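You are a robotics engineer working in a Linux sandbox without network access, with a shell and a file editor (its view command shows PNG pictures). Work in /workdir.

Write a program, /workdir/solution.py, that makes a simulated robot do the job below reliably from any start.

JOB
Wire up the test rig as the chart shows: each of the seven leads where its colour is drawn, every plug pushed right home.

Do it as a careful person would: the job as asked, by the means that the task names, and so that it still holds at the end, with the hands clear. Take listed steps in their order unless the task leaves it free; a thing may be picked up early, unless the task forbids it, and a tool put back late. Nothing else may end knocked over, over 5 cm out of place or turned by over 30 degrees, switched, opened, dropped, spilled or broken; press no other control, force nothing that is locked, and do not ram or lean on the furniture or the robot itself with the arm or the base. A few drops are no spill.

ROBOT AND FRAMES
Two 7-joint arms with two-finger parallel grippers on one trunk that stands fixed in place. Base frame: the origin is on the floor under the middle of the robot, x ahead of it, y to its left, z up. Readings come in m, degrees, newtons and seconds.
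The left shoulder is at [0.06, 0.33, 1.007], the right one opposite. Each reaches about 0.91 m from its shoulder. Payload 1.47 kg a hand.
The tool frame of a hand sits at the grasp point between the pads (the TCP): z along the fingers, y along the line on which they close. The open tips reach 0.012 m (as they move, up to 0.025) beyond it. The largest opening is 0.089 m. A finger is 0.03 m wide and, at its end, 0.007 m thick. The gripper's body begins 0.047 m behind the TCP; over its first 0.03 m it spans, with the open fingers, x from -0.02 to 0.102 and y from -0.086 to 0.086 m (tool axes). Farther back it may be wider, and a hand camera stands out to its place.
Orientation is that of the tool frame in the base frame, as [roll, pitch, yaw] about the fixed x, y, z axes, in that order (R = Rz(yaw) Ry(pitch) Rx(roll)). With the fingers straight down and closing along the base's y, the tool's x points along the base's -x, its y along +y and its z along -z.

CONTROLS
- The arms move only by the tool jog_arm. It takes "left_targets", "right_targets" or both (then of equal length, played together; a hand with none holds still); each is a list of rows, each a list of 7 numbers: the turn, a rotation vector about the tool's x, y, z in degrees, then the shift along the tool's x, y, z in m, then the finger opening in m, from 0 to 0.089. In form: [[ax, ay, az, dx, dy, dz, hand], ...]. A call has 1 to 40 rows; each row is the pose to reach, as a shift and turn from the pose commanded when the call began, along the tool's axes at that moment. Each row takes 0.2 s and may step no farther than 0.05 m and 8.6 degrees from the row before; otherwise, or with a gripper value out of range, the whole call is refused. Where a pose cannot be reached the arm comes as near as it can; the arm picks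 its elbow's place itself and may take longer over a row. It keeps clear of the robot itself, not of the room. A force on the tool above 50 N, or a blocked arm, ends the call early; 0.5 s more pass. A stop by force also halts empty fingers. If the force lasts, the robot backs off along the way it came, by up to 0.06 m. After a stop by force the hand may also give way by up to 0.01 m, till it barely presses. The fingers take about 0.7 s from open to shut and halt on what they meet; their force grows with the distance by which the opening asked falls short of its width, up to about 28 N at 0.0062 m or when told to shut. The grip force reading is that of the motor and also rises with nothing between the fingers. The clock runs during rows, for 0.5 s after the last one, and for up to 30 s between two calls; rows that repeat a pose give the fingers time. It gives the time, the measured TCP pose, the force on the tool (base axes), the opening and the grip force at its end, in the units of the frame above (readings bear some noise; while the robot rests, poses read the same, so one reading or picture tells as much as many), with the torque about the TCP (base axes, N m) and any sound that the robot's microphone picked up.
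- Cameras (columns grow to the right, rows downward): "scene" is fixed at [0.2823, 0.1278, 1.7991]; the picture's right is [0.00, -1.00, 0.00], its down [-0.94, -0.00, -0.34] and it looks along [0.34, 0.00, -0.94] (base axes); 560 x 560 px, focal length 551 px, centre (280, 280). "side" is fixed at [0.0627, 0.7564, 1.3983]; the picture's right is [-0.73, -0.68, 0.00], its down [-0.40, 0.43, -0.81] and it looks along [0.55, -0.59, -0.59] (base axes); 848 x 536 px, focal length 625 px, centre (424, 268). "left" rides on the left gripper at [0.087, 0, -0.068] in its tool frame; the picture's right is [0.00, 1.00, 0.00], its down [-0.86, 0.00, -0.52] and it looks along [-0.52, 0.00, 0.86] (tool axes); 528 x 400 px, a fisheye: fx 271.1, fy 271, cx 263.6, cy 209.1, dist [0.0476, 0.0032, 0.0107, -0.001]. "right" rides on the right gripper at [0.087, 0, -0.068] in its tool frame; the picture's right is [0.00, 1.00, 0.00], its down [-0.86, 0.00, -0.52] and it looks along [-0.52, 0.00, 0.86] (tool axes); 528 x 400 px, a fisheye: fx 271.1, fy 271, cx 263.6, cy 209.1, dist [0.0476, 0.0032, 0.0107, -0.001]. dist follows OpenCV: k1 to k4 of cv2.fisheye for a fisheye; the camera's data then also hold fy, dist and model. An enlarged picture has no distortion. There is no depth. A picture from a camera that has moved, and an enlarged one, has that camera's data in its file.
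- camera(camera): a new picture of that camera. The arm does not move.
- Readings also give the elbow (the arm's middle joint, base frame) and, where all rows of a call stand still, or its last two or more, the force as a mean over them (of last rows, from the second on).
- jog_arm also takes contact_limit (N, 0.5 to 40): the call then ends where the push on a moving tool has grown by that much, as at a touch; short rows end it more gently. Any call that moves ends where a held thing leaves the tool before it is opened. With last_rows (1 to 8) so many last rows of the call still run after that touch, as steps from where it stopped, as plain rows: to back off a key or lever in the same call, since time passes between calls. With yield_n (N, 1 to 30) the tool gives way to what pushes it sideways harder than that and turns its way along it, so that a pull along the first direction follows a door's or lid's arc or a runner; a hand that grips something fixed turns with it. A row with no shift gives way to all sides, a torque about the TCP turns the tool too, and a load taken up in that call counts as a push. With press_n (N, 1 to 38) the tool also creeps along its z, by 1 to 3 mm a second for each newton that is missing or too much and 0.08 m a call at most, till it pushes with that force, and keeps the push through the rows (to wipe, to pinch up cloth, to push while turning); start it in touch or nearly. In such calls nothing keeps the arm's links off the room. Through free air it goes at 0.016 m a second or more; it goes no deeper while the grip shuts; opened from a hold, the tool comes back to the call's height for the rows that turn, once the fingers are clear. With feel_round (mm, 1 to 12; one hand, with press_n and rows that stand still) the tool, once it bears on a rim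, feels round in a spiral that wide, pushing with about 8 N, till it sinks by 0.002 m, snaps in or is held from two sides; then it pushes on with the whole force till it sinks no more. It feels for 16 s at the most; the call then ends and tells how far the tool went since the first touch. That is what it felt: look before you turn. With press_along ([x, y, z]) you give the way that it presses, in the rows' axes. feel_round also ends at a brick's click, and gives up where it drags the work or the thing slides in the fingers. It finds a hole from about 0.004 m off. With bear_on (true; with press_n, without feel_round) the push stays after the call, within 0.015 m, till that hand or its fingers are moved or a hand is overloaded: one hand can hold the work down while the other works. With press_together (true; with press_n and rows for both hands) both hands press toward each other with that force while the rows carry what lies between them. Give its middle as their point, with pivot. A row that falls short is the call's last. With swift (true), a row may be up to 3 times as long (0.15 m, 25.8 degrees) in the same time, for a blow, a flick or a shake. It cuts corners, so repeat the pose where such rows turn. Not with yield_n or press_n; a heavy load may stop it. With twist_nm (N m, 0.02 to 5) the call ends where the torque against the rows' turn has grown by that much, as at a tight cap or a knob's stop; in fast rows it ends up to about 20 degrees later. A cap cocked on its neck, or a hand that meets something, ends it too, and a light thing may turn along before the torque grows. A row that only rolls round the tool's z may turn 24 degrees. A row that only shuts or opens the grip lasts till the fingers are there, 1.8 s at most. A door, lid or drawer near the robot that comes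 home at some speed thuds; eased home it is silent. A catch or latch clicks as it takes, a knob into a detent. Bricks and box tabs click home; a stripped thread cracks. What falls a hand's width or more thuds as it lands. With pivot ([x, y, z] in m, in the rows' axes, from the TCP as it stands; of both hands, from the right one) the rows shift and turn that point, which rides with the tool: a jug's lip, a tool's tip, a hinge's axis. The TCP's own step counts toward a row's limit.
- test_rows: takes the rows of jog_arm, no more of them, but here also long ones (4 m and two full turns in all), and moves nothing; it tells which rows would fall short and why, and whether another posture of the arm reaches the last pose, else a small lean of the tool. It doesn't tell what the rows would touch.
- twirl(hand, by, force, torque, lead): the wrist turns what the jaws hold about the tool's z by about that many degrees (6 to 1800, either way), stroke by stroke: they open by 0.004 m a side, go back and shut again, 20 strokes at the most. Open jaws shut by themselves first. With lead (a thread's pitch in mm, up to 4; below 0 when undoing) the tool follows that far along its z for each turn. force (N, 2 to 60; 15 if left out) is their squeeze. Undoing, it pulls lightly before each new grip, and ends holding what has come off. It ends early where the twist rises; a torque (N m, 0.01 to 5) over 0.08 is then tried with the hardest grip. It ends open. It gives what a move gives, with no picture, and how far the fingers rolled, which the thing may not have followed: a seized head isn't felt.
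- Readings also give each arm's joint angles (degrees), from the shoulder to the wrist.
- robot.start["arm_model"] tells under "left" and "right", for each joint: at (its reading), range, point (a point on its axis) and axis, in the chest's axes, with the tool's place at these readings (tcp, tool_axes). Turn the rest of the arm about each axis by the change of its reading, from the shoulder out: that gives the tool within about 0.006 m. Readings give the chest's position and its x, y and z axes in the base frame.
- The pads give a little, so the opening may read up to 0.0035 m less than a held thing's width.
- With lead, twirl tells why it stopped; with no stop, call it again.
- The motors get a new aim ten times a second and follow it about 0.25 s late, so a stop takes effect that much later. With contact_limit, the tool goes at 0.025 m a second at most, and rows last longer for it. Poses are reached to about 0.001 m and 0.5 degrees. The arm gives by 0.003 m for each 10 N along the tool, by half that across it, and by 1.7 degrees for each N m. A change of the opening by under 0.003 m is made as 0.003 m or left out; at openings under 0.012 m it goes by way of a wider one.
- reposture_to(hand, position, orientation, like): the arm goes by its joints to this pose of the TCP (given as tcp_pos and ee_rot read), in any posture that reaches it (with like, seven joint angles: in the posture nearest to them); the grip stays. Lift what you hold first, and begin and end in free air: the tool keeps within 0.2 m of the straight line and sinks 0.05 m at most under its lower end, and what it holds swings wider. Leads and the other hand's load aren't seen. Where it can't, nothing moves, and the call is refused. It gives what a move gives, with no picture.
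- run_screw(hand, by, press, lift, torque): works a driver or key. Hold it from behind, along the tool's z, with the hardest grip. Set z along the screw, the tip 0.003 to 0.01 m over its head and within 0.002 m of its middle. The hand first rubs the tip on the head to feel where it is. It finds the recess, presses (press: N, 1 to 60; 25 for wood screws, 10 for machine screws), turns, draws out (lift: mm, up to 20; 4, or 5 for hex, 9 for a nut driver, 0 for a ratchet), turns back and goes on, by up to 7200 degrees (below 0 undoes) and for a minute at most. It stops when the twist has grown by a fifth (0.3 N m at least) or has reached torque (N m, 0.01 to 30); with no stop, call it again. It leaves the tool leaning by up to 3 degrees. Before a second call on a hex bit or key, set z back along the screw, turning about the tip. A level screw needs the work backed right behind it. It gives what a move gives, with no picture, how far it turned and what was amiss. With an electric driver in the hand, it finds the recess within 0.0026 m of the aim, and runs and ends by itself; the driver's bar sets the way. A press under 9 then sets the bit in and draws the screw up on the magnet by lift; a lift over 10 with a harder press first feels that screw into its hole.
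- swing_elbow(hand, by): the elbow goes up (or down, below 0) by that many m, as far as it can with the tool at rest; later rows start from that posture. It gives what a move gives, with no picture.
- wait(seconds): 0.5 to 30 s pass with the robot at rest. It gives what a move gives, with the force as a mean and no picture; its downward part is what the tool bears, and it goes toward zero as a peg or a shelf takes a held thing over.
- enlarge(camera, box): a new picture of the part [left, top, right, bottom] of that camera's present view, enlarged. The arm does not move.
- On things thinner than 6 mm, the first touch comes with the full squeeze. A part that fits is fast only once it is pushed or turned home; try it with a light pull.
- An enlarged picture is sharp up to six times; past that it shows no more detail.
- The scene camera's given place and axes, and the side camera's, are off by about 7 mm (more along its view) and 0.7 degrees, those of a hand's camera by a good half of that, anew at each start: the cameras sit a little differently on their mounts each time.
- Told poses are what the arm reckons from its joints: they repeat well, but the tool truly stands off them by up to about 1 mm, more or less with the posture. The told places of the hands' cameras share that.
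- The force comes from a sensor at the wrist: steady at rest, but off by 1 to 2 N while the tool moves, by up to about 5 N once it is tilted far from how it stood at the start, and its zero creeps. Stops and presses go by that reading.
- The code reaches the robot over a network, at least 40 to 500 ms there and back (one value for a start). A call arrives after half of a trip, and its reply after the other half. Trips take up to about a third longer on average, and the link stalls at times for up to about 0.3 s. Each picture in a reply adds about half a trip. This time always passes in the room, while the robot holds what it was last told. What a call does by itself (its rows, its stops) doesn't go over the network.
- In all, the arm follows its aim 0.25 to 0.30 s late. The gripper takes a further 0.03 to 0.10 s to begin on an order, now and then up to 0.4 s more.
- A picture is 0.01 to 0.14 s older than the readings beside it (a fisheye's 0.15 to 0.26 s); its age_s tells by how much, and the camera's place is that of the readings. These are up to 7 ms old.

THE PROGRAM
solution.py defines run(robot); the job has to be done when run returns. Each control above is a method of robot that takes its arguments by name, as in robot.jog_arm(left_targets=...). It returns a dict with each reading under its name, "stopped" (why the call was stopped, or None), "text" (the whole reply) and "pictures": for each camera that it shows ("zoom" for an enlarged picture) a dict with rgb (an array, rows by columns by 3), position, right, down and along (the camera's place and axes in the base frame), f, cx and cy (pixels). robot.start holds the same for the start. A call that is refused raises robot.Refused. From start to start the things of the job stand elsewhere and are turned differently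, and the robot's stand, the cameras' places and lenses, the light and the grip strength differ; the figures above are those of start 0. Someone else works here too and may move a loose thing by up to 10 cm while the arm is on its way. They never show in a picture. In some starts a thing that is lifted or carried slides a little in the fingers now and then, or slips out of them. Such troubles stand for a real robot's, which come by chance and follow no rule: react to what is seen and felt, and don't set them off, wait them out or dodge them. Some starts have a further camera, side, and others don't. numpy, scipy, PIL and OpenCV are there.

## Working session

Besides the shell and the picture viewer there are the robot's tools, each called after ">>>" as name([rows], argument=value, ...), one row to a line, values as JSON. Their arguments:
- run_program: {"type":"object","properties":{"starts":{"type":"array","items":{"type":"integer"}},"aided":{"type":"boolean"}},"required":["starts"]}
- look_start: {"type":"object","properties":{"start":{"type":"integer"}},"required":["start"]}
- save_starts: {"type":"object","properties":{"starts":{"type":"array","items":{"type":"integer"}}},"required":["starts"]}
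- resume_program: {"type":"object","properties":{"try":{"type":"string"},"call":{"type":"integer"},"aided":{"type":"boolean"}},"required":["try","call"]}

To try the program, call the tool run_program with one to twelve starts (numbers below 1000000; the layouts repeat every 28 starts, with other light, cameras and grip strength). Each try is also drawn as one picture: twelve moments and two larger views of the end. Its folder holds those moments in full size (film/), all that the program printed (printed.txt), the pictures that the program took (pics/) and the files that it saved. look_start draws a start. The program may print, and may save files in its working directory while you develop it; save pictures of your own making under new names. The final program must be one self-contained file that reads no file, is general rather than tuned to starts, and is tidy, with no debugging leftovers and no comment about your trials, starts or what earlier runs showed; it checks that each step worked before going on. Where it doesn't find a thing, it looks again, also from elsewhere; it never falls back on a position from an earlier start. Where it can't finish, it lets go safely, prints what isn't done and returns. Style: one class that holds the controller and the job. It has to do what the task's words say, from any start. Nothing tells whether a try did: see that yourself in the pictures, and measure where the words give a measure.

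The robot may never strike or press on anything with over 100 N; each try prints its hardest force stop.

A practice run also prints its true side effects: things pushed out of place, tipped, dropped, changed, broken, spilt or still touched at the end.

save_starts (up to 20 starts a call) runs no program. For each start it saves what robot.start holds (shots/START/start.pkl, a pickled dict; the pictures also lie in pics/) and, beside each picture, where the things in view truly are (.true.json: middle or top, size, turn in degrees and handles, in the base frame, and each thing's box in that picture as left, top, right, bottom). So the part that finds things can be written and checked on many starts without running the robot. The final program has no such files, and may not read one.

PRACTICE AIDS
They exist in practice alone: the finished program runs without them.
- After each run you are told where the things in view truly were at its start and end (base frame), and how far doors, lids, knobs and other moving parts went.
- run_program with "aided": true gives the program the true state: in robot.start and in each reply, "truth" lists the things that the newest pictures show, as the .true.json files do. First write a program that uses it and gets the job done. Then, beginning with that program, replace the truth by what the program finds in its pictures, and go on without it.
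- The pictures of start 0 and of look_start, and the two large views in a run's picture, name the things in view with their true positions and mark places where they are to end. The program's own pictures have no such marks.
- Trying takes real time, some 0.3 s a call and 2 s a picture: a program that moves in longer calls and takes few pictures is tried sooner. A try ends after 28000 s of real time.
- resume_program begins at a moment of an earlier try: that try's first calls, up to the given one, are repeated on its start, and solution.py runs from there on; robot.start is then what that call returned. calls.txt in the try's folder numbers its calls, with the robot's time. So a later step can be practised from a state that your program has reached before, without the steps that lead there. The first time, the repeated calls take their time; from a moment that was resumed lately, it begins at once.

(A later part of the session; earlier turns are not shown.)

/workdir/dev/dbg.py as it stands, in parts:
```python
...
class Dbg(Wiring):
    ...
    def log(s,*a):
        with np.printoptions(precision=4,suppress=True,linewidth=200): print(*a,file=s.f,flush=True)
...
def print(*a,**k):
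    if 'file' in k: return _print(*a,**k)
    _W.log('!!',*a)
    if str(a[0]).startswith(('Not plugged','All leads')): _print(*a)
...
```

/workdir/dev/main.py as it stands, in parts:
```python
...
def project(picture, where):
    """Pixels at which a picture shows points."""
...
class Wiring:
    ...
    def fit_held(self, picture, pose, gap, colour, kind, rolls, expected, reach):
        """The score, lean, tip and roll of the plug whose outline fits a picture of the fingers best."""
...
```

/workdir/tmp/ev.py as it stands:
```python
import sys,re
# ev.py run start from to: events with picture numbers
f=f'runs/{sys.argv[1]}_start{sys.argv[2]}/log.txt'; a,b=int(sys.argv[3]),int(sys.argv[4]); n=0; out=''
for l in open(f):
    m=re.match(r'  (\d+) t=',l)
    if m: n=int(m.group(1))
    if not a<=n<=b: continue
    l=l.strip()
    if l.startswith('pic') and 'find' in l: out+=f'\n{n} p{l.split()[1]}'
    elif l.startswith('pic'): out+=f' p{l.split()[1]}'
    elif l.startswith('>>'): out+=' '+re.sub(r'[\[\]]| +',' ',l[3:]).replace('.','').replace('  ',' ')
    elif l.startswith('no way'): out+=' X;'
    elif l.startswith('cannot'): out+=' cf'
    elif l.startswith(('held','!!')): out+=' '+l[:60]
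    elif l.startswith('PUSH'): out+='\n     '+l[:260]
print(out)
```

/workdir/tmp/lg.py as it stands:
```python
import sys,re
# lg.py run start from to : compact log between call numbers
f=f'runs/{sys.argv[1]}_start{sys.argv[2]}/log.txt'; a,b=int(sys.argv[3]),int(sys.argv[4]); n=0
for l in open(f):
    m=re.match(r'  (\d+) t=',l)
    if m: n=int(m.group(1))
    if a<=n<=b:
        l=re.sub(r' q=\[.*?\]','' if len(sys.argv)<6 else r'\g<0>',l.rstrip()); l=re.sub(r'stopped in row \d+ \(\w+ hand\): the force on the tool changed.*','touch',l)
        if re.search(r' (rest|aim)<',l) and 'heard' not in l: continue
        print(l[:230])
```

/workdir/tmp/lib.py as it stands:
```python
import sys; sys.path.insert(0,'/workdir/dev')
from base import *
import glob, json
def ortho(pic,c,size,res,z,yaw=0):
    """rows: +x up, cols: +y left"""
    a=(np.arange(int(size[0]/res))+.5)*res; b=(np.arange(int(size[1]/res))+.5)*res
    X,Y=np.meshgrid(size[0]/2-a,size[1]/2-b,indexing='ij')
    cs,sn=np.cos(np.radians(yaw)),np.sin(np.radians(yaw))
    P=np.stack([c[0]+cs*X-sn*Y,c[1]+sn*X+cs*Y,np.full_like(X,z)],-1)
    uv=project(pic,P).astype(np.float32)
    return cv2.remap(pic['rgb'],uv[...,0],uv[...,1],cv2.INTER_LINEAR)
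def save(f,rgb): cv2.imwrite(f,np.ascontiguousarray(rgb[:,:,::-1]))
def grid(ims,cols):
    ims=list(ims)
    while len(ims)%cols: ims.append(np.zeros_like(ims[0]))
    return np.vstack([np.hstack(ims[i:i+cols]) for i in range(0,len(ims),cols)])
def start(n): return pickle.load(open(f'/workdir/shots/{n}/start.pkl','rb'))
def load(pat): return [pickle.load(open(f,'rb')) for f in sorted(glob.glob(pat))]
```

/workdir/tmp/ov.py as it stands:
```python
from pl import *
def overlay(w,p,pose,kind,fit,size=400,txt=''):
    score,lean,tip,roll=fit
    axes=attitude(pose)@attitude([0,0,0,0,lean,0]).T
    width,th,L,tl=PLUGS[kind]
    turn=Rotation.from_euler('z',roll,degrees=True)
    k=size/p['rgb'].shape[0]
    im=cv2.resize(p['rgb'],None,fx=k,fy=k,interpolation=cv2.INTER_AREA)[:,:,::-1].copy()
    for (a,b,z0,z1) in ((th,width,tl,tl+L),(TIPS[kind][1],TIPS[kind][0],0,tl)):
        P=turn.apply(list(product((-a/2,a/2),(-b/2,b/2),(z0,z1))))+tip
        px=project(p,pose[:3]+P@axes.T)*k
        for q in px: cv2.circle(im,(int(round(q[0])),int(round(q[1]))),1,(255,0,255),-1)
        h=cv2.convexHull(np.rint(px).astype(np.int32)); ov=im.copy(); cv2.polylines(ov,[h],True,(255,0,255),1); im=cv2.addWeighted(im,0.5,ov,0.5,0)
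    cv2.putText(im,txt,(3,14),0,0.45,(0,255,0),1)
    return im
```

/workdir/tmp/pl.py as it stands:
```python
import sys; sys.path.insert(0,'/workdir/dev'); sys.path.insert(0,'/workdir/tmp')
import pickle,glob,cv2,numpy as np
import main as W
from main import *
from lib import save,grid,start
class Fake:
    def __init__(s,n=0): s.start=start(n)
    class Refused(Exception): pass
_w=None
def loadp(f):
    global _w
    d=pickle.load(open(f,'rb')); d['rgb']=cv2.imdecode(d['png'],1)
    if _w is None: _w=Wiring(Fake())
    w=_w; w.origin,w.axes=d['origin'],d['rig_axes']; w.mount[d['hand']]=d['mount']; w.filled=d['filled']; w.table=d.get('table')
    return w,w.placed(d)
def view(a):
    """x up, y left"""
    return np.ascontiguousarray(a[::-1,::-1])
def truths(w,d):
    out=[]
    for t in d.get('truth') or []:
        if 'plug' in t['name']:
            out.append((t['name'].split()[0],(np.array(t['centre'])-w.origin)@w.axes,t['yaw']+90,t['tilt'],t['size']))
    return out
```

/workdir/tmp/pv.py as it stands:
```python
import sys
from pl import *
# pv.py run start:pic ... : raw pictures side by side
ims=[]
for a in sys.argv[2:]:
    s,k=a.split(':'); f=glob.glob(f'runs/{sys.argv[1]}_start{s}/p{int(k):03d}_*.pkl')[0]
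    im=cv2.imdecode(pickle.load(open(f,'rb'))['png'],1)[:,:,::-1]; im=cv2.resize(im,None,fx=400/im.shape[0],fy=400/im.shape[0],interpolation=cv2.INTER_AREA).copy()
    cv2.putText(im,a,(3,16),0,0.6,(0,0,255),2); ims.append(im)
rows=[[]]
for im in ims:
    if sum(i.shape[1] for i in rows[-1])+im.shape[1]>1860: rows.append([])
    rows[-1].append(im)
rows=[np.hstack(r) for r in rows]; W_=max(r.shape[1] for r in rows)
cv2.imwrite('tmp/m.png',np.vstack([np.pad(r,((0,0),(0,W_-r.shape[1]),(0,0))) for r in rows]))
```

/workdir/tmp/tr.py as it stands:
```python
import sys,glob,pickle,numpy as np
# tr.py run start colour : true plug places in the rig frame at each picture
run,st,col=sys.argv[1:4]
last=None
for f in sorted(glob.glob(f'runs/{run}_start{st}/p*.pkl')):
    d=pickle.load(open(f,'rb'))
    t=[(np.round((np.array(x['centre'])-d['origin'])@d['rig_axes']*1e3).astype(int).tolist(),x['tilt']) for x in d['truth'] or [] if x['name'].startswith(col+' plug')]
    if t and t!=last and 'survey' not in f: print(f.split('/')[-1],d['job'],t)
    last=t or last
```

View /workdir/tmp/m.png

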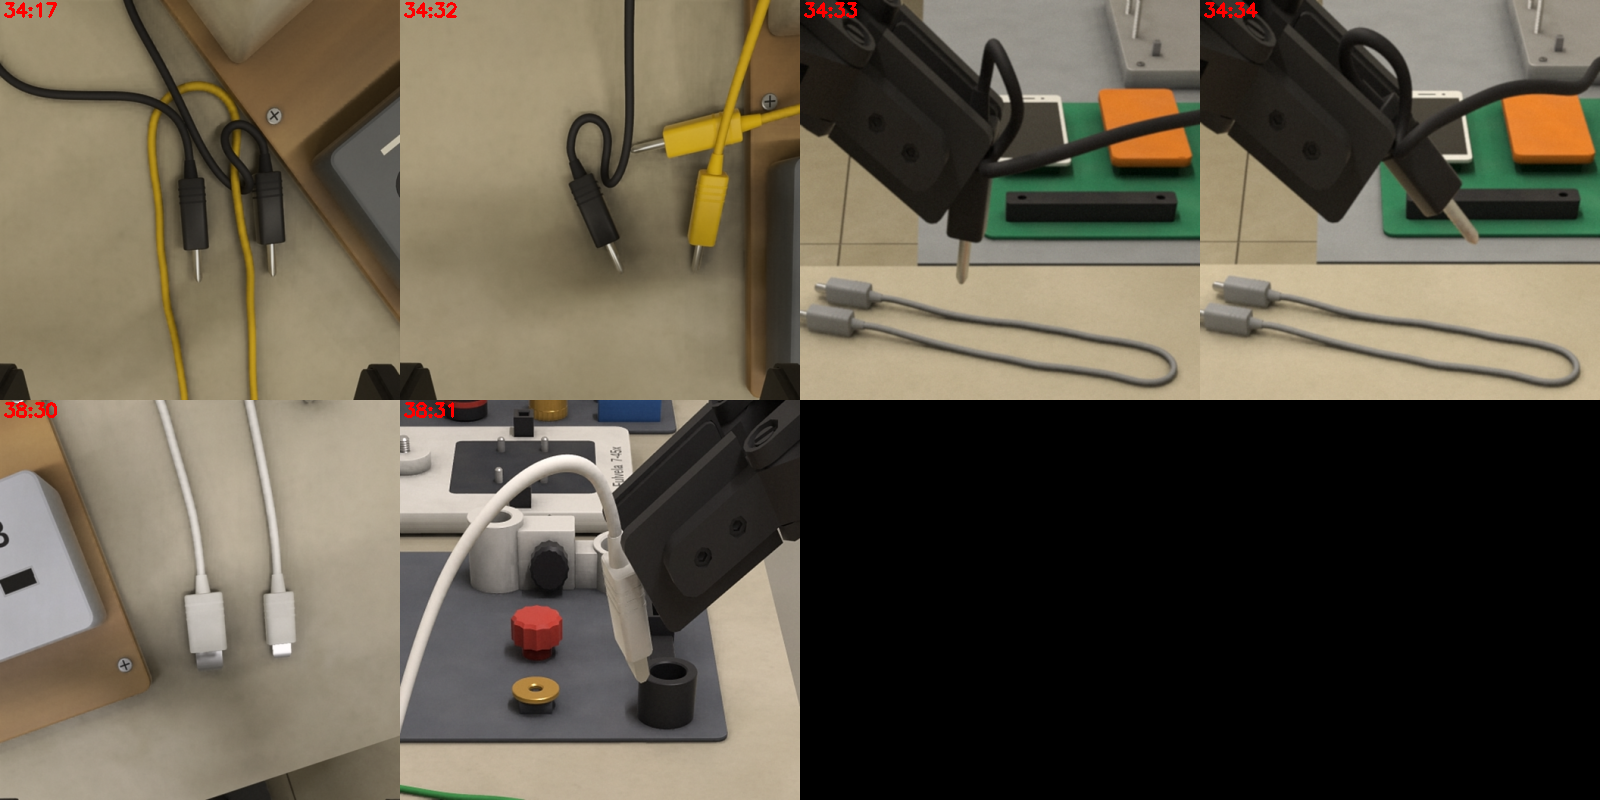

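```bash
cd /workdir; python tmp/lg.py 046 38 249 258 | cut -c1-170;  python tmp/lg.py 046 38 285 296 | cut -c1-170; grep "held" runs/046_start38/log.txt | sed -n 7,11p; python tmp/ev.py 046 42 440 800 | cut -c1-250;  python tmp/ev.py 046 50 100 800 | cut -c1-250
```

```text
  pic 29 find_plugs
  detect (-65,-288,0 340 A 1.05) (-75,-322,0 350 C 1.04) (126,-305,0 160 Ce 0.61) (12,-361,0 100 Ce 0.61) (119,-339,0 180 Ce 0.56)
  pic 30 look_closely
  detect (-65,-291,0 348 A 1.18) (-74,-323,0 348 C 1.15) (1,-335,0 176 Ce 0.61) (1,-302,0 176 Ce 0.61) (-33,-298,0 168 Ce 0.59)
>> take A [ -65. -291.    0.] 348
  255 t=412 reach_for<take r [-50.2 -293.6 24.2 | -12 -22.0 0] F=[0.4, -0.4, -0.3] gap=27.0
  256 t=416 touch_down<reach_for r [-49.8 -293.7 -0.2 | -12 -22.0 0] F=[0.3, -0.3, 0.0] gap=27.0 touch
  257 t=417 fingers<take r [-47.7 -294.2 2.8 | -12 -21.7 0] F=[0.9, -1.6, 6.0] gap=16.7
  258 t=420 gauge<deliver r [-11.2 -289.8 211.6 | 12 4.6 0] F=[0.5, 0.0, -0.8] gap=16.7
  pic 32 find_plugs
  detect (-81,-320,0 30 C 1.05) (-111,-188,0 30 C 0.89) (13,-368,0 280 Ce 0.58) (2,-267,0 220 Ce 0.52)
  pic 33 look_closely
  detect (-80,-320,0 28 C 1.16) (-16,-282,0 212 Ce 0.59) (-52,-304,0 212 Ce 0.57)
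  pic 34 look_closely
  detect (-106,-196,0 356 A 1.15) (-68,-198,10 180 Ce 0.63)
>> take A [-106. -196.    0.] 356
  294 t=481 reach_for<take r [-90.1 -197.2 24.3 | -4 -15.0 0] F=[0.5, -0.2, -0.4] gap=26.2
  295 t=484 touch_down<reach_for r [-90.3 -197.0 -0.4 | -4 -14.9 0] F=[0.1, -0.8, -0.3] gap=26.2 touch
  296 t=485 fingers<take r [-90.3 -197.0 -0.2 | -4 -14.9 0] F=[0.4, -0.9, 0.1] gap=16.7
  held 29 lean 72/68 tip 0.3 -43.1 roll 0 true tilt 16 vs 17 err [-0.   0.8  1.9]
  held 9 lean 78/75 tip -0.5 -41.5 roll 0 true tilt 15 vs 23 err [ 6.9  1.  -7.4]
  held 11 lean 78/75 tip 1.5 -41.2 roll 0 true tilt 15 vs 23 err [ 8.3  1.3 -7.5]
  held 8 lean 78/75 tip 0.3 -40.2 roll 0 true tilt 15 vs 23 err [ 7.8  0.7 -5.7]
  held 17 lean 60/60 tip -5.5 -33.7 roll 0 true tilt 7 vs 5 err [0.4 0.3 1.9]
 p54 held 23 lean 60/60 tip -3.7 -28.2 roll 0
     PUSH purple phone L60 OK (0.2,0.1)0.0:8 (-1.0,0.2)0.9:6 1.2:8 1.6:11 2.7:12 3.5:14 (-2.7,0.1)7.1:13* | miss [-0.9  0.2]
461 p55 p56
467 p57 p58 p59
476 p60 p61
482 p62 p63
491 p64 p65
497 p66 p67 p68
506 p69 p70
512 p71 p72
521 p73 p74
527 p75 p76 p77
536 p78 p79
542 p80 p81
551 p82 p83
557 p84 p85
563 p86 p87
569 p88 p89
578 p90 p91 take C  -3 -358 0 184 p92 held 23 lean 50/60 tip -9.5 -28.0 roll 90
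     PUSH pink phone L50 OK (-0.1,-0.6)0.9:7 (-1.0,-0.4)1.1:7 (1.3,-0.0)0.2:8 (-0.2,-1.3)0.3:6 (-1.1,0.3)1.2:6 1.8:9 2.6:11 2.9:13 3.6:15 (-1.0,-0.1)6.0:15* | miss [-0.4  0.3]
613 p93 p94 take barrel  74 165 0 268 X; take barrel  58 186 0 272 X; shift barrel  74 165 0 268
630 p95 p96 take barrel -16 182 0 312 X; take barrel  9 190 0 296 X; shift barrel -16 182 0 312
647 p97 p98 take barrel  15 176 0 292 p99 held 21 lean 64/68 tip -5.0 -37.3 roll 0 true tilt 13 vs 9 e
     PUSH supply 12V L64 OK (-0.3,-0.1)0.6:4 1.4:7 2.2:7 3.1:10 3.9:13 6.0:13 6.1:16 (-1.3,-0.2)6.2:20 | 1.9:2 1.8:6 (6.7,0.1)2.6:6* 3.7:8 3.7:12 | miss [0.  0.7] cf
687 p100 p101 take barrel -28 164 0 296 p102 held 23 lean 54/68 tip -13.0 -36.1 roll 0 true tilt 0 vs 1 e
     PUSH hub 12V L54 OK (-1.4,0.8)2.3:5 4.0:7 4.3:10 4.9:12 (-2.1,1.0)8.4:8* 9.4:12 | miss [0.  0.8] cf !! Not plugged in: hub 3

     PUSH meter A L60 OK (-0.4,-0.5)3.1:5 7.0:3 8.0:5 8.8:8 9.1:10 9.6:12 9.7:14 (-1.1,-0.3)14.1:12* | miss [ 0.  -0.5]
107 p18 p19 take banana -44 106 0 340 X; take banana -38 89 0 356 X; shift banana -44 106 0 340
124 p20 p21 take banana -34 87 0 356 X; shift banana -34 87 0 356
141 p22 p23 take banana -23 184 0 324 X; take banana -30 168 0 344 X; nudge banana -23 184 0 324
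155 p24 p25 take banana -37 173 0 348 X; take banana -27 200 0 320 X; nudge banana -37 173 0 348
169 p26 p27 take banana -50 173 0 336 X; take banana -30 194 0 308 X; shift banana -50 173 0 336
186 p28 p29 take banana -53 202 0 336 X; take banana -44 219 0 312 X; shift banana -53 202 0 336
203 p30 p31 take banana -67 187 0 320 X; take banana -73 170 0 340 X; nudge banana -67 187 0 320
217 p32 p33 take banana -77 196 0 320 X; take banana -82 175 0 348 X; nudge banana -77 196 0 320
231 p34 p35 take banana -77 196 0 320 X; take banana -81 178 0 344 X; shift banana -77 196 0 320
248 p36 p37 take banana -64 196 0 344 X; take banana -57 224 0 312 X; shift banana -64 196 0 344
265 p38 p39 take banana -74 168 0 352 X; take banana -71 197 0 320 X; shift banana -74 168 0 352
282 p40 p41 take banana -42 231 0 348 p42 held 29 lean 60/60 tip -6.7 -42.2 roll 0 true tilt 18 vs 5 e
     PUSH supply - L60 FAIL (-0.5,-1.2)3.0:4 4.2:6 7.4:4 8.4:7 9.0:9 9.4:12 10.4:15 11.6:15 (-1.4,-0.7)11.8:18 (-1.5,-0.8)11.9:22 | 5.9:4 5.9:7 5.8:11 5.8:13 5.9:16 (5.0,-0.8)6.4:19* | miss [ 0.  -0.5] p43 held 30 lean 60/60 tip -13.2 -46.8 roll 0 tr
     PUSH supply - L60 OK (-0.5,-0.8)2.6:5 6.8:3 7.4:5 7.7:7 8.2:10 9.0:13 (-1.2,-0.6)13.5:10* 13.5:13 | miss [ 0.  -0.8] cf
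348 p44 p45
354 p46 p47
360 p48
363 p49 p50 p51 lay_anew supply - p52 held 25 lean 58/60 tip -13.0 -46.0 roll 0 true tilt 3 vs 3 e
     PUSH supply - L58 FAIL (-0.9,-0.7)2.6:4 6.8:3 7.4:5 7.9:7 8.6:10 9.1:14 9.7:16 11.2:17 (-1.8,-0.5)11.7:19 | 9.2:5 9.1:7 9.1:12 9.0:14 (-1.7,-0.0)9.1:18 (-1.7,-0.2)10.1:20 | miss [ 0.  -0.8] p53 held 26 lean 58/60 tip -13.7 -47.8 roll 0 true tilt
     PUSH supply - L58 OK (-0.4,-0.2)2.7:4 6.9:2 7.3:4 8.0:7 8.6:10 8.9:11 9.3:14 (-1.3,-0.3)13.7:12* | miss [ 0.  -0.2]
433 p54 p55
439 p56 p57
445 p58
448 p59 p60 p61 lay_anew supply - !! black lead: the plug has slipped
476 p62 p63 take banana  11 172 0 320 p64 held 32 lean 68/68 tip -8.0 -43.3 roll 0 true tilt 13 vs 13 
     PUSH supply - L68 OK (-1.0,-0.7)3.4:5 6.9:3 7.6:5 8.5:8 9.1:10 9.6:13 9.7:16 (-1.8,-0.9)10.0:19 (-1.5,-0.8)13.9:16* | miss [ 0.  -0.7] cf
508 p65 p66 take banana 88 92 0 168 X; shift banana 88 92 0 168 !! black to jig -: something lies under the fingers
522 p67 p68 p69 p70 take banana 93 86 0 168 X; shift banana 93 86 0 168
545 p71 p72 take banana  64 101 0 148 p73 held 26 lean 48/60 tip -11.5 -42.7 roll 0 true tilt 6 vs 7 e
     PUSH jig - L48 OK (0.1,-0.8)3.6:6 7.4:3 7.9:7 8.8:11 9.7:13 (0.2,-0.6)13.9:8* 13.9:17 | miss [ 0.  -0.8]
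574 p74 p75 take banana  82 255 0 292 p76 held 35 lean 60/60 tip -6.5 -41.5 roll 0 true tilt 6 vs 5 er
     PUSH jig + L60 OK (-0.5,-0.9)3.4:6 7.0:3 8.0:6 8.8:10 9.7:12 (-1.0,-0.9)14.1:8* 14.1:13 | miss [ 0.  -0.9] cf
605 p77 p78 take banana  3 175 0 288 p79 held 26 lean 54/68 tip -12.0 -38.1 roll 0 true tilt 1 vs 1 e
     PUSH meter COM L54 OK (-0.3,-0.4)2.4:5 5.5:3 6.9:5 7.6:8 8.1:10 8.7:13 9.1:15 (-0.5,-0.3)13.1:13* | miss [ 0.  -0.4]
640 p80 p81 take A -108 -276 0 352 X; shift A -108 -276 0 352
657 p82 p83 take A  -34 -422 0 48 p84 held 22 lean 66/68 tip -5.0 -36.8 roll 0 true tilt 10 vs 11 
     PUSH hub 1 L66 OK (-0.2,-0.2)3.0:7 4.4:9 5.2:12 (-0.1,-0.3)9.7:9* 9.7:14 | miss [ 0.  -0.2] cf cf
688 p85 p86 take C  -94 -321 0 352 X; shift C  -94 -321 0 352
705 p87 p88 take C  -14 -347 0 352
```

```bash
cd /workdir; python tmp/pv.py 046 38:35 42:55 42:59 42:61 50:19 50:23 50:44 50:46; python tmp/tr.py 046 42 blue | tail -22 | cut -c1-200
```

```text
(no output)
```

View /workdir/tmp/m.png

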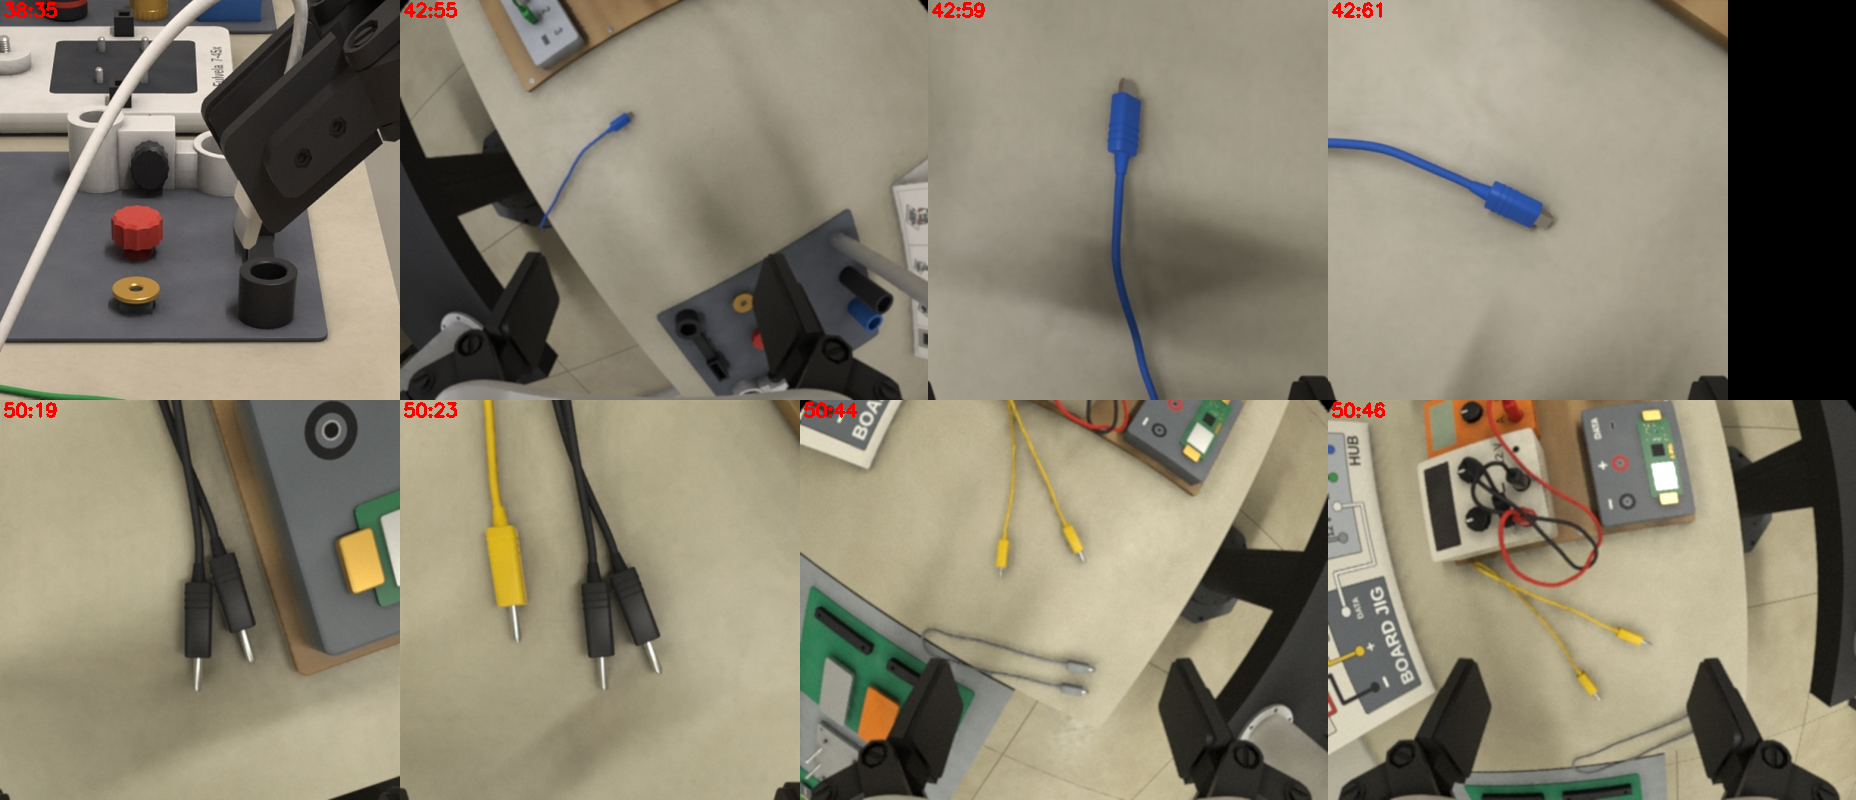

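```bash
cd /workdir; grep -H "heard:.*pop" runs/04[3-6]_start*/log.txt | sed -E 's/runs\///; s/\/log.txt//; s/ q=\[[^]]*\]//' | cut -c1-170; cat > tmp/us.py <<'E'
import re,glob,sys
rows=[]
for f in sorted(sum([glob.glob(f'runs/{r}_start*/log.txt') for r in sys.argv[1:]],[])):
    h=None
    L=open(f).read().split('\n')
    for i,l in enumerate(L):
        m=re.match(r'  held (-?\d+) lean (\d+)/(\d+) tip (\S+) (\S+) roll (\S+)',l)
        if m: h=[float(x) for x in m.groups()]
        m=re.match(r'  PUSH (.*) L\d+ (OK|FAIL)',l)
        if m and h:
            nxt=next((x for x in L[i+1:i+14] if x.startswith(('!!','  held','=='))),'')
            rows.append((h,m.group(1),m.group(2),'slipped' in nxt,f[5:16])); h=None
import numpy as np
def tab(name,key,edges):
    print(name)
    for a,b in zip(edges,edges[1:]):
        s=[r for r in rows if a<=key(r[0])<b]
        print(f'  {a}..{b}: n={len(s)} ok={sum(r[2]=="OK" for r in s)} slipped={sum(r[3] for r in s)}')
tab('u',lambda h:h[3],[-20,-13,-10,-7,-4,-3,-2,-1,0,3])
tab('score',lambda h:h[0],[-10,10,13,16,19,22,26,50])
tab('dlean',lambda h:h[1]-h[2],[-50,-20,-14,-8,-3,3,7,11,20])
for r in rows:
    if r[3]: print(r)
E
python tmp/us.py 043 044 045 046
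```

```text
046_start34:  472 t=803 lay_anew<lay_anew l [112.4 14.2 132.2 | 0 60.1 0] F=[0.3, 1.4, -0.7] gap=12.1 heard: pop
046_start34:  497 t=865 deliver<lay_anew l [112.3 10.8 136.9 | 0 59.7 0] F=[0.7, 1.1, -0.3] gap=12.1 heard: pop
046_start34:  666 t=1172 lay_anew<lay_anew l [111.9 7.8 132.1 | -15 60.1 0] F=[0.2, 1.2, -0.6] gap=12.1 heard: pop
046_start35:  465 t=901 deliver<take r [-88.8 -341.7 24.6 | 19 -33.2 -0] F=[0.4, 0.0, -0.5] gap=13.2 heard: pop
046_start35:  663 t=1314 lay_anew<lay_anew r [-11.7 -229.2 96.8 | -0 59.7 0] F=[0.6, -0.5, -1.2] gap=17.2 heard: pop
046_start50:  318 t=540 deliver<take l [112.4 10.9 135.9 | 0 61.7 -0] F=[0.0, 0.3, -0.7] gap=12.0 heard: pop
046_start50:  377 t=654 lay_anew<lay_anew l [112.7 7.9 132.3 | -15 60.0 0] F=[0.1, 0.2, -0.9] gap=12.5 heard: pop
046_start50:  463 t=828 lay_anew<lay_anew l [112.7 8.6 132.3 | -15 59.8 0] F=[-0.3, 0.1, -0.9] gap=12.0 heard: pop
046_start50:  465 t=833 gauge<deliver l [-9.7 101.2 215.3 | -12 55.1 0] F=[0.0, 0.2, -1.3] gap=2.3 heard: pop
046_start55:  83 t=114 deliver<take l [112.7 46.0 136.0 | -0 61.5 -0] F=[2.3, 0.2, -1.1] gap=12.0 heard: pop
u
  -20..-13: n=5 ok=4 slipped=1
  -13..-10: n=12 ok=6 slipped=0
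  -10..-7: n=13 ok=11 slipped=0
  -7..-4: n=101 ok=93 slipped=0
  -4..-3: n=26 ok=23 slipped=0
  -3..-2: n=7 ok=7 slipped=0
  -2..-1: n=2 ok=2 slipped=0
  -1..0: n=1 ok=0 slipped=0
  0..3: n=3 ok=0 slipped=1
score
  -10..10: n=2 ok=0 slipped=0
  10..13: n=1 ok=0 slipped=0
  13..16: n=12 ok=2 slipped=1
  16..19: n=4 ok=3 slipped=0
  19..22: n=16 ok=15 slipped=0
  22..26: n=37 ok=32 slipped=0
  26..50: n=98 ok=94 slipped=1
dlean
  -50..-20: n=1 ok=1 slipped=0
  -20..-14: n=1 ok=0 slipped=0
  -14..-8: n=6 ok=4 slipped=0
  -8..-3: n=10 ok=9 slipped=0
  -3..3: n=134 ok=121 slipped=0
  3..7: n=17 ok=11 slipped=1
  7..11: n=1 ok=0 slipped=1
  11..20: n=0 ok=0 slipped=0
([15.0, 70.0, 60.0, -13.7, -42.0, 45.0], 'jig -', 'FAIL', True, '046_start34')
([29.0, 72.0, 68.0, 0.3, -43.1, 0.0], 'hub 1', 'FAIL', True, '046_start38')
```

```bash
cd /workdir; cat tmp/g3.py; grep -H -B1 -E "held (-?[0-9]|1[0-8]) " runs/04[3-6]_start*/log.txt | grep -v "^--" | sed -E 's/runs\///; s/\/log.txt.//' | paste - - | sed -E 's/ +/ /g; s/\t[^ ]*//' | cut -c1-150
```

```text
import sys
from ov import *
from multiprocessing import Pool
def one(f):
    w,p=loadp(f); pose,gap,kind,rolls,expected,reach=pickle.load(open(f[:-3]+"arg","rb"))
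    fit=w.fit_held(p,pose,gap,p["job"][0],kind,rolls,expected,reach)
    sc,lean,tip,roll=fit
    txt=f"{f[5:8]}_{f[14:-10].replace('/p',':')} s{sc*1e3:.0f} l{lean:.0f}/{expected:.0f} {tip[2]*1e3:.1f}/{reach*1e3:.0f}"
    return overlay(w,p,pose,kind,fit,260,txt)
if __name__=='__main__':
    fs=[f for f in sorted(sum((glob.glob(a) for a in sys.argv[2:]),[])) if pickle.load(open(f,'rb'))['job'][0]==sys.argv[1]]
    with Pool(4) as P: ims=P.map(one,fs[:28])
    while len(ims)%7: ims.append(ims[0]*0)
    cv2.imwrite('/workdir/tmp/m.png',np.vstack([np.hstack(ims[i:i+7]) for i in range(0,len(ims),7)]))
046_start30 pic 63 gauge held 18 lean 76/68 tip -5.7 -28.0 roll 32 
046_start30 pic 66 gauge held 15 lean 68/68 tip -11.0 -19.2 roll 90 
046_start34 pic 34 gauge held 15 lean 70/60 tip -13.7 -42.0 roll 45 true tilt 45 vs 15 err [-25.7 2.9 2.2]
046_start35 pic 53 gauge held 15 lean 60/60 tip -12.7 -42.5 roll 0 
046_start35 pic 66 gauge held 14 lean 74/75 tip -5.0 -33.7 roll 0 
046_start35 pic 67 gauge held 15 lean 74/75 tip -5.0 -33.7 roll 0 
046_start35 pic 68 gauge held 14 lean 76/75 tip -4.5 -33.7 roll 0 
046_start35 pic 71 gauge held 13 lean 60/60 tip -6.0 -25.2 roll 0 
046_start35 pic 72 gauge held 13 lean 58/60 tip -12.0 -28.0 roll 0 
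046_start35 pic 73 gauge held 13 lean 44/60 tip -12.0 -22.5 roll 0 
046_start36 pic 41 gauge held 14 lean 78/75 tip -3.0 -35.7 roll 0 true tilt 23 vs 23 err [-0.2 0.6 0.1]
046_start38 pic 35 gauge held 9 lean 78/75 tip -0.5 -41.5 roll 0 true tilt 15 vs 23 err [ 6.9 1. -7.4]
046_start38 pic 36 gauge held 11 lean 78/75 tip 1.5 -41.2 roll 0 true tilt 15 vs 23 err [ 8.3 1.3 -7.5]
046_start38 pic 37 gauge held 8 lean 78/75 tip 0.3 -40.2 roll 0 true tilt 15 vs 23 err [ 7.8 0.7 -5.7]
046_start38 pic 50 gauge held 17 lean 60/60 tip -5.5 -33.7 roll 0 true tilt 7 vs 5 err [0.4 0.3 1.9]
046_start43 pic 43 gauge held 18 lean 76/75 tip -3.2 -35.5 roll 0 true tilt 20 vs 21 err [ 0.3 -0.1 0.6]
046_start55 pic 41 gauge held 18 lean 64/68 tip -5.5 -32.6 roll 0 true tilt 8 vs 9 err [0.7 0.8 1.7]
046_start55 pic 60 gauge held 17 lean 68/75 tip -9.5 -36.2 roll 0 
046_start55 pic 66 gauge held 13 lean 56/68 tip -10.0 -25.0 roll 0 
046_start55 pic 67 gauge held 15 lean 58/68 tip -8.7 -25.7 roll 0 
046_start55 pic 68 gauge held 14 lean 46/68 tip -12.5 -24.5 roll 0 
```

```bash
cd /workdir; cat > tmp/g4.py <<'E'
import sys
from ov import *
from multiprocessing import Pool
def one(f):
    w,p=loadp(f); pose,gap,kind,rolls,expected,reach=pickle.load(open(f[:-3]+"arg","rb"))
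    fit=w.fit_held(p,pose,gap,p["job"][0],kind,rolls,expected,reach)
    sc,lean,tip,roll=fit
    txt=f"{f[14:-10].replace('/p',':')} s{sc*1e3:.0f} l{lean:.0f}/{expected:.0f} {tip[2]*1e3:.1f}/{reach*1e3:.0f}"
    return overlay(w,p,pose,kind,fit,360,txt)
if __name__=='__main__':
    fs=[glob.glob(f'runs/{sys.argv[1]}_start{a.split(":")[0]}/p{int(a.split(":")[1]):03d}_gauge.pkl')[0] for a in sys.argv[2:]]
    with Pool(4) as P: ims=P.map(one,fs)
    while len(ims)%5: ims.append(ims[0]*0)
    cv2.imwrite('/workdir/tmp/m.png',np.vstack([np.hstack(ims[i:i+5]) for i in range(0,len(ims),5)]))
E
PYTHONPATH=tmp python tmp/g4.py 046 35:52 35:66 35:71 35:73 55:60 55:66 55:68 38:35 36:41 30:66
```

```text
Traceback (most recent call last):
  File "/workdir/tmp/g4.py", line 2, in <module>
    from ov import *
  File "/workdir/tmp/ov.py", line 1, in <module>
    from pl import *
  File "/workdir/tmp/pl.py", line 2, in <module>
    import pickle,glob,cv2,numpy as np
ModuleNotFoundError: No module named 'cv2'
```

```bash
cd /workdir; python tmp/g4.py 046 35:52 35:66 35:71 35:73 55:60 55:66 55:68 38:35 36:41 30:66
```

```text
(no output)
```

View /workdir/tmp/m.png

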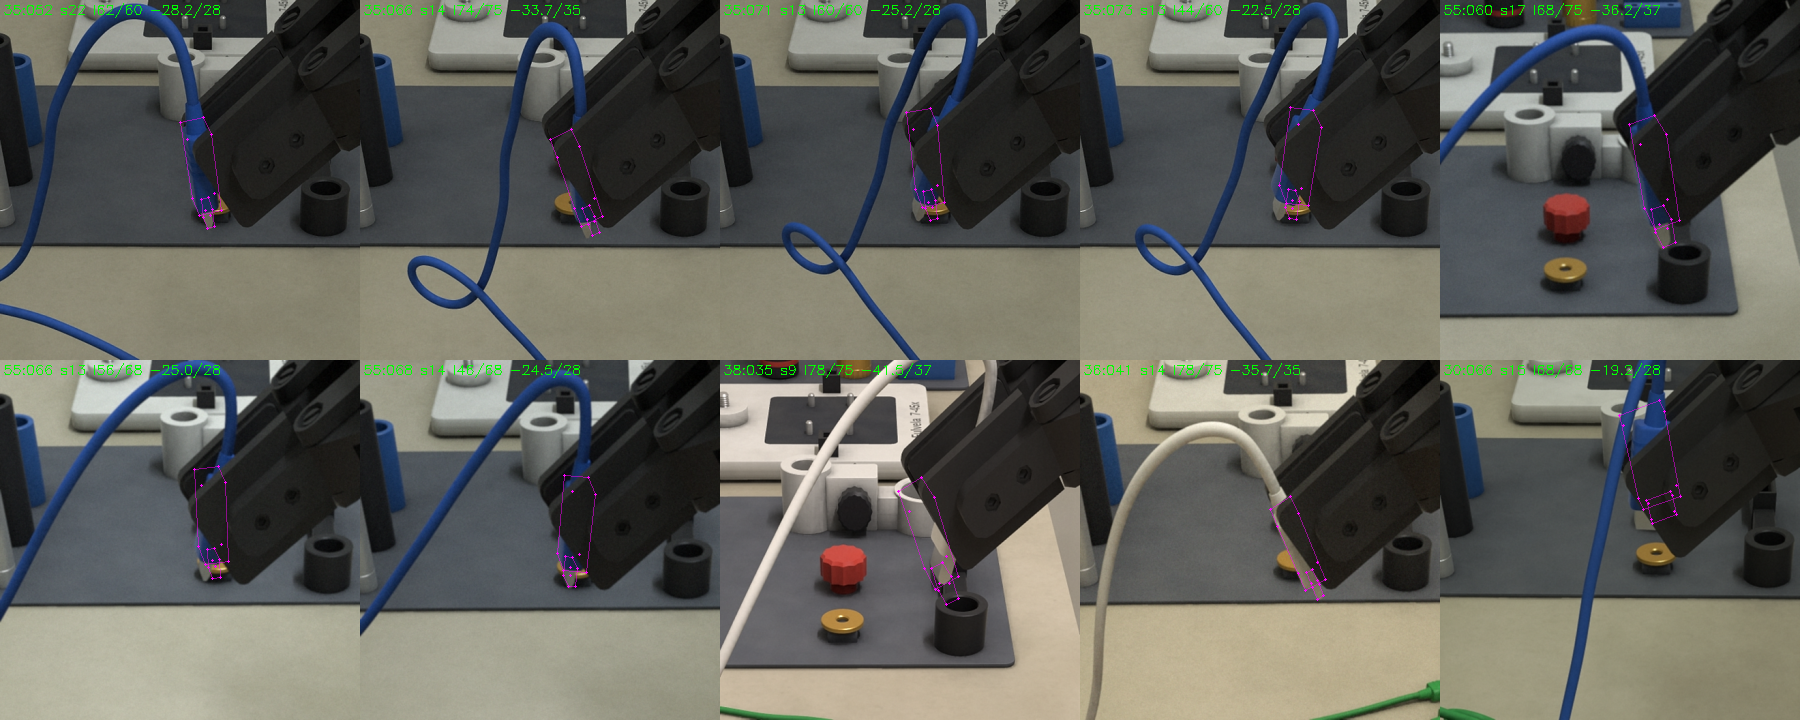

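```bash
cd /workdir; grep -h "PUSH jig DATA" runs/046_start30/log.txt | cut -c1-400; grep -h "PUSH supply 12V" runs/046_start53/log.txt | cut -c1-400; grep -h "PUSH jig DATA" runs/046_start*/log.txt | grep -oE "[^ ]+ [^ ]+ [^ ]+\*.*miss" ; echo; grep -h "PUSH supply 12V" runs/046_start*/log.txt | grep -oE "[^ ]+ [^ ]+ [^ ]+\*.*miss"; ls runs/046_start30 | grep -v pkl | grep -v arg; cat tmp/zs.py; grep -H -E "stopped.*(above|force stop|50 N|blocked)" runs/046_start*/log.txt | sed -E 's/runs\///; s/\/log.txt//; s/ q=\[[^]]*\]//' | cut -c1-260
```

```text
  PUSH jig DATA L70 OK (-0.0,0.2)0.8:5 1.1:6 1.7:9 2.5:11 2.9:12 3.6:15 (-0.8,0.1)5.4:15* | miss [0.  0.2]
  PUSH supply 12V L60 OK (-1.2,-0.0)1.2:5 2.0:7 3.2:8 3.6:10 4.0:12 4.5:15 (-2.2,0.0)7.6:13* | miss [ 0. -0.]
2.9:12 3.6:15 (-0.8,0.1)5.4:15* | miss
1.8:11 2.7:14 (-1.2,-0.5)6.0:12* | miss
1.2:11 2.5:14 (-0.4,-1.4)5.8:12* | miss
2.4:11 3.0:14 (-2.3,-0.1)5.5:14* | miss
-1.6:3 -1.6:5 (7.0,1.4)-1.3:8* -0.1:9 -0.2:12 | miss
2.6:12 3.0:16 (-1.1,0.3)5.7:15* | miss
3.4:11 4.3:14 (-1.5,-0.2)6.4:14* | miss
1.3:11 3.0:14 (-0.7,-0.2)5.5:13* | miss
1.9:13 2.6:15 (-2.4,0.4)5.7:14* | miss
1.1:13 1.7:14 (-0.9,-0.7)4.4:14* | miss

3.1:13 3.4:15 (-1.3,-1.5)7.4:12* | miss
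4.3:13 4.6:15 (-0.9,0.4)9.0:12* | miss
3.5:12 3.7:14 (-1.7,-0.3)8.0:12* 8.0:14 | miss
1.9:2 1.8:6 (6.7,0.1)2.6:6* 3.7:8 3.7:12 | miss
3.9:11 4.1:12 (-1.6,-0.5)8.7:9* 8.7:14 | miss
4.7:12 5.3:15 (-0.9,0.5)9.4:13* | miss
4.0:12 4.5:15 (-2.2,0.0)7.6:13* | miss
4.1:11 4.8:15 (-1.7,-0.4)9.1:11* 9.0:15 | miss
calls.txt
film
film.png
log.txt
pics
printed.txt
solution.py
"""zs.py run : when the true height of a filled socket's plug changes"""
import sys
from pl import *
HOME={'jig':{'banana':45,'C':45},'hub':{'barrel':44,'A':44},'supply':{'banana':79,'barrel':80},'meter':{'banana':53},'pink':{'C':158},'purple':{'C':158}}
for d in sys.argv[1:]:
    last={}; out=[]
    for f in sorted(glob.glob(d+'/p*.pkl')):
        p=pickle.load(open(f,'rb'))
        for S in p['filled']:
            face,x,y,kind=SOCKETS[S]
            for t in p['truth'] or []:
                if t['name']==COLOURS[S]+' plug':
                    c=(np.array(t['centre'])-p['origin'])@p['rig_axes']
                    if np.hypot(c[0]-x,c[1]-y)<0.006 and c[2]<FACES[face][4]+0.04:
                        dz=round(t['centre'][2]*1e3-750-HOME[face][kind]); dz=0 if abs(dz)<=1 else dz
                        if dz!=last.get(S,0): out.append(f"{S} {dz:+d} at {f[-30:].split('/')[-1][:4]} ({p['job'][1]})")
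                        last[S]=dz
    print(d[5:],'; '.join(out))
046_start50:  225 t=383 nudge<_m l [-73.6 192.6 11.2 | -40 -0.2 -0] F=[-0.7, 0.2, 1.7] gap=0.0 stopped in row 9 (left hand): the force on the tool passed its limit at 50 N (the readings are from after the stop); the commanded pose is now the measured one
```

```bash
cd /workdir; ls runs/046_start53/film runs/046_start30/film | head -40; python tmp/zs.py runs/046_start53 runs/046_start30; cat tmp/cat.py
```

```text
runs/046_start30/film:
00_0s.png
01_49s.png
02_87s.png
03_146s.png
04_228s.png
05_316s.png
06_487s.png
07_637s.png
08_786s.png
09_969s.png
10_1136s.png
11_1369s.png

runs/046_start53/film:
00_0s.png
01_37s.png
02_79s.png
03_135s.png
04_191s.png
05_269s.png
06_372s.png
07_510s.png
08_664s.png
09_820s.png
10_959s.png
11_1118s.png
046_start53 supply 12V +2 at p064 (hub 12V)
046_start30 jig DATA +2 at p041 (hub 2)
import sys,cv2,numpy as np,os
H=int(os.environ.get('H',500))
ims=[cv2.imread(f) for f in sys.argv[1:] if os.path.exists(f)]
ims=[cv2.resize(i,None,fx=H/i.shape[0],fy=H/i.shape[0],interpolation=cv2.INTER_AREA) for i in ims]
cv2.imwrite('tmp/m.png',np.hstack([i[:H] for i in ims]))
```

```bash
cd /workdir; cat > tmp/pz.py <<'E'
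import sys
from pl import *
# pz.py run start socket : crops round a socket from the later pictures that show it
run,st,S=sys.argv[1:4]; ims=[]
for f in sorted(glob.glob(f'runs/{run}_start{st}/p*.pkl')):
    w,p=loadp(f)
    if S not in p['filled']: continue
    c=w.sockets[S]+[0,0,0.01]; px=project(p,c); r=int(np.linalg.norm(project(p,c+[0.025,0,0])-px)+np.linalg.norm(project(p,c+[0,0.025,0])-px))//2
    h,wd=p['rgb'].shape[:2]
    if r<px[0]<wd-r and r<px[1]<h-r and r>8:
        im=cv2.resize(p['rgb'][int(px[1])-r:int(px[1])+r,int(px[0])-r:int(px[0])+r,::-1],(300,300),interpolation=cv2.INTER_CUBIC); cv2.putText(im,f.split('/')[-1][:4],(3,16),0,0.6,(0,0,255),2); ims.append((r,im))
ims=[i for r,i in sorted(ims,key=lambda x:-x[0])[:6]]
cv2.imwrite(sys.argv[4],np.hstack(ims)); print(len(ims))
E
grep -n "def loadp" -A12 tmp/pl.py; python tmp/pz.py 046 30 "jig DATA" tmp/a.png; python tmp/pz.py 046 53 "supply 12V" tmp/b.png; python - <<'E'
import cv2,numpy as np
a,b=cv2.imread('tmp/a.png'),cv2.imread('tmp/b.png'); W=max(a.shape[1],b.shape[1])
cv2.imwrite('tmp/m.png',np.vstack([np.pad(x,((0,0),(0,W-x.shape[1]),(0,0))) for x in (a,b)]))
E
```

```text
10:def loadp(f):
11-    global _w
12-    d=pickle.load(open(f,'rb')); d['rgb']=cv2.imdecode(d['png'],1)
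13-    if _w is None: _w=Wiring(Fake())
14-    w=_w; w.origin,w.axes=d['origin'],d['rig_axes']; w.mount[d['hand']]=d['mount']; w.filled=d['filled']; w.table=d.get('table')
15-    return w,w.placed(d)
16-def view(a):
17-    """x up, y left"""
18-    return np.ascontiguousarray(a[::-1,::-1])
19-def truths(w,d):
20-    out=[]
21-    for t in d.get('truth') or []:
22-        if 'plug' in t['name']:Traceback (most recent call last):
  File "/workdir/tmp/pz.py", line 13, in <module>
    cv2.imwrite(sys.argv[4],np.hstack(ims)); print(len(ims))
                            ~~~~~~~~~^^^^^
    return _nx.concatenate(arrs, 1, dtype=dtype, casting=casting)
           ~~~~~~~~~~~~~~~^^^^^^^^^^^^^^^^^^^^^^^^^^^^^^^^^^^^^^^
ValueError: need at least one array to concatenate
Traceback (most recent call last):
  File "/workdir/tmp/pz.py", line 13, in <module>
    cv2.imwrite(sys.argv[4],np.hstack(ims)); print(len(ims))
                            ~~~~~~~~~^^^^^
ValueError: need at least one array to concatenate
```

```bash
cd /workdir; python - <<'E'
import cv2,numpy as np
a=cv2.imread('runs/046_start53/film.png'); b=cv2.imread('runs/046_start30/film.png'); print(a.shape)
H=a.shape[0]
cv2.imwrite('tmp/m.png',np.vstack([a[int(H*0.5):],b[int(H*0.5):]]))
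E
```

```text
(1000, 1280, 3)
```

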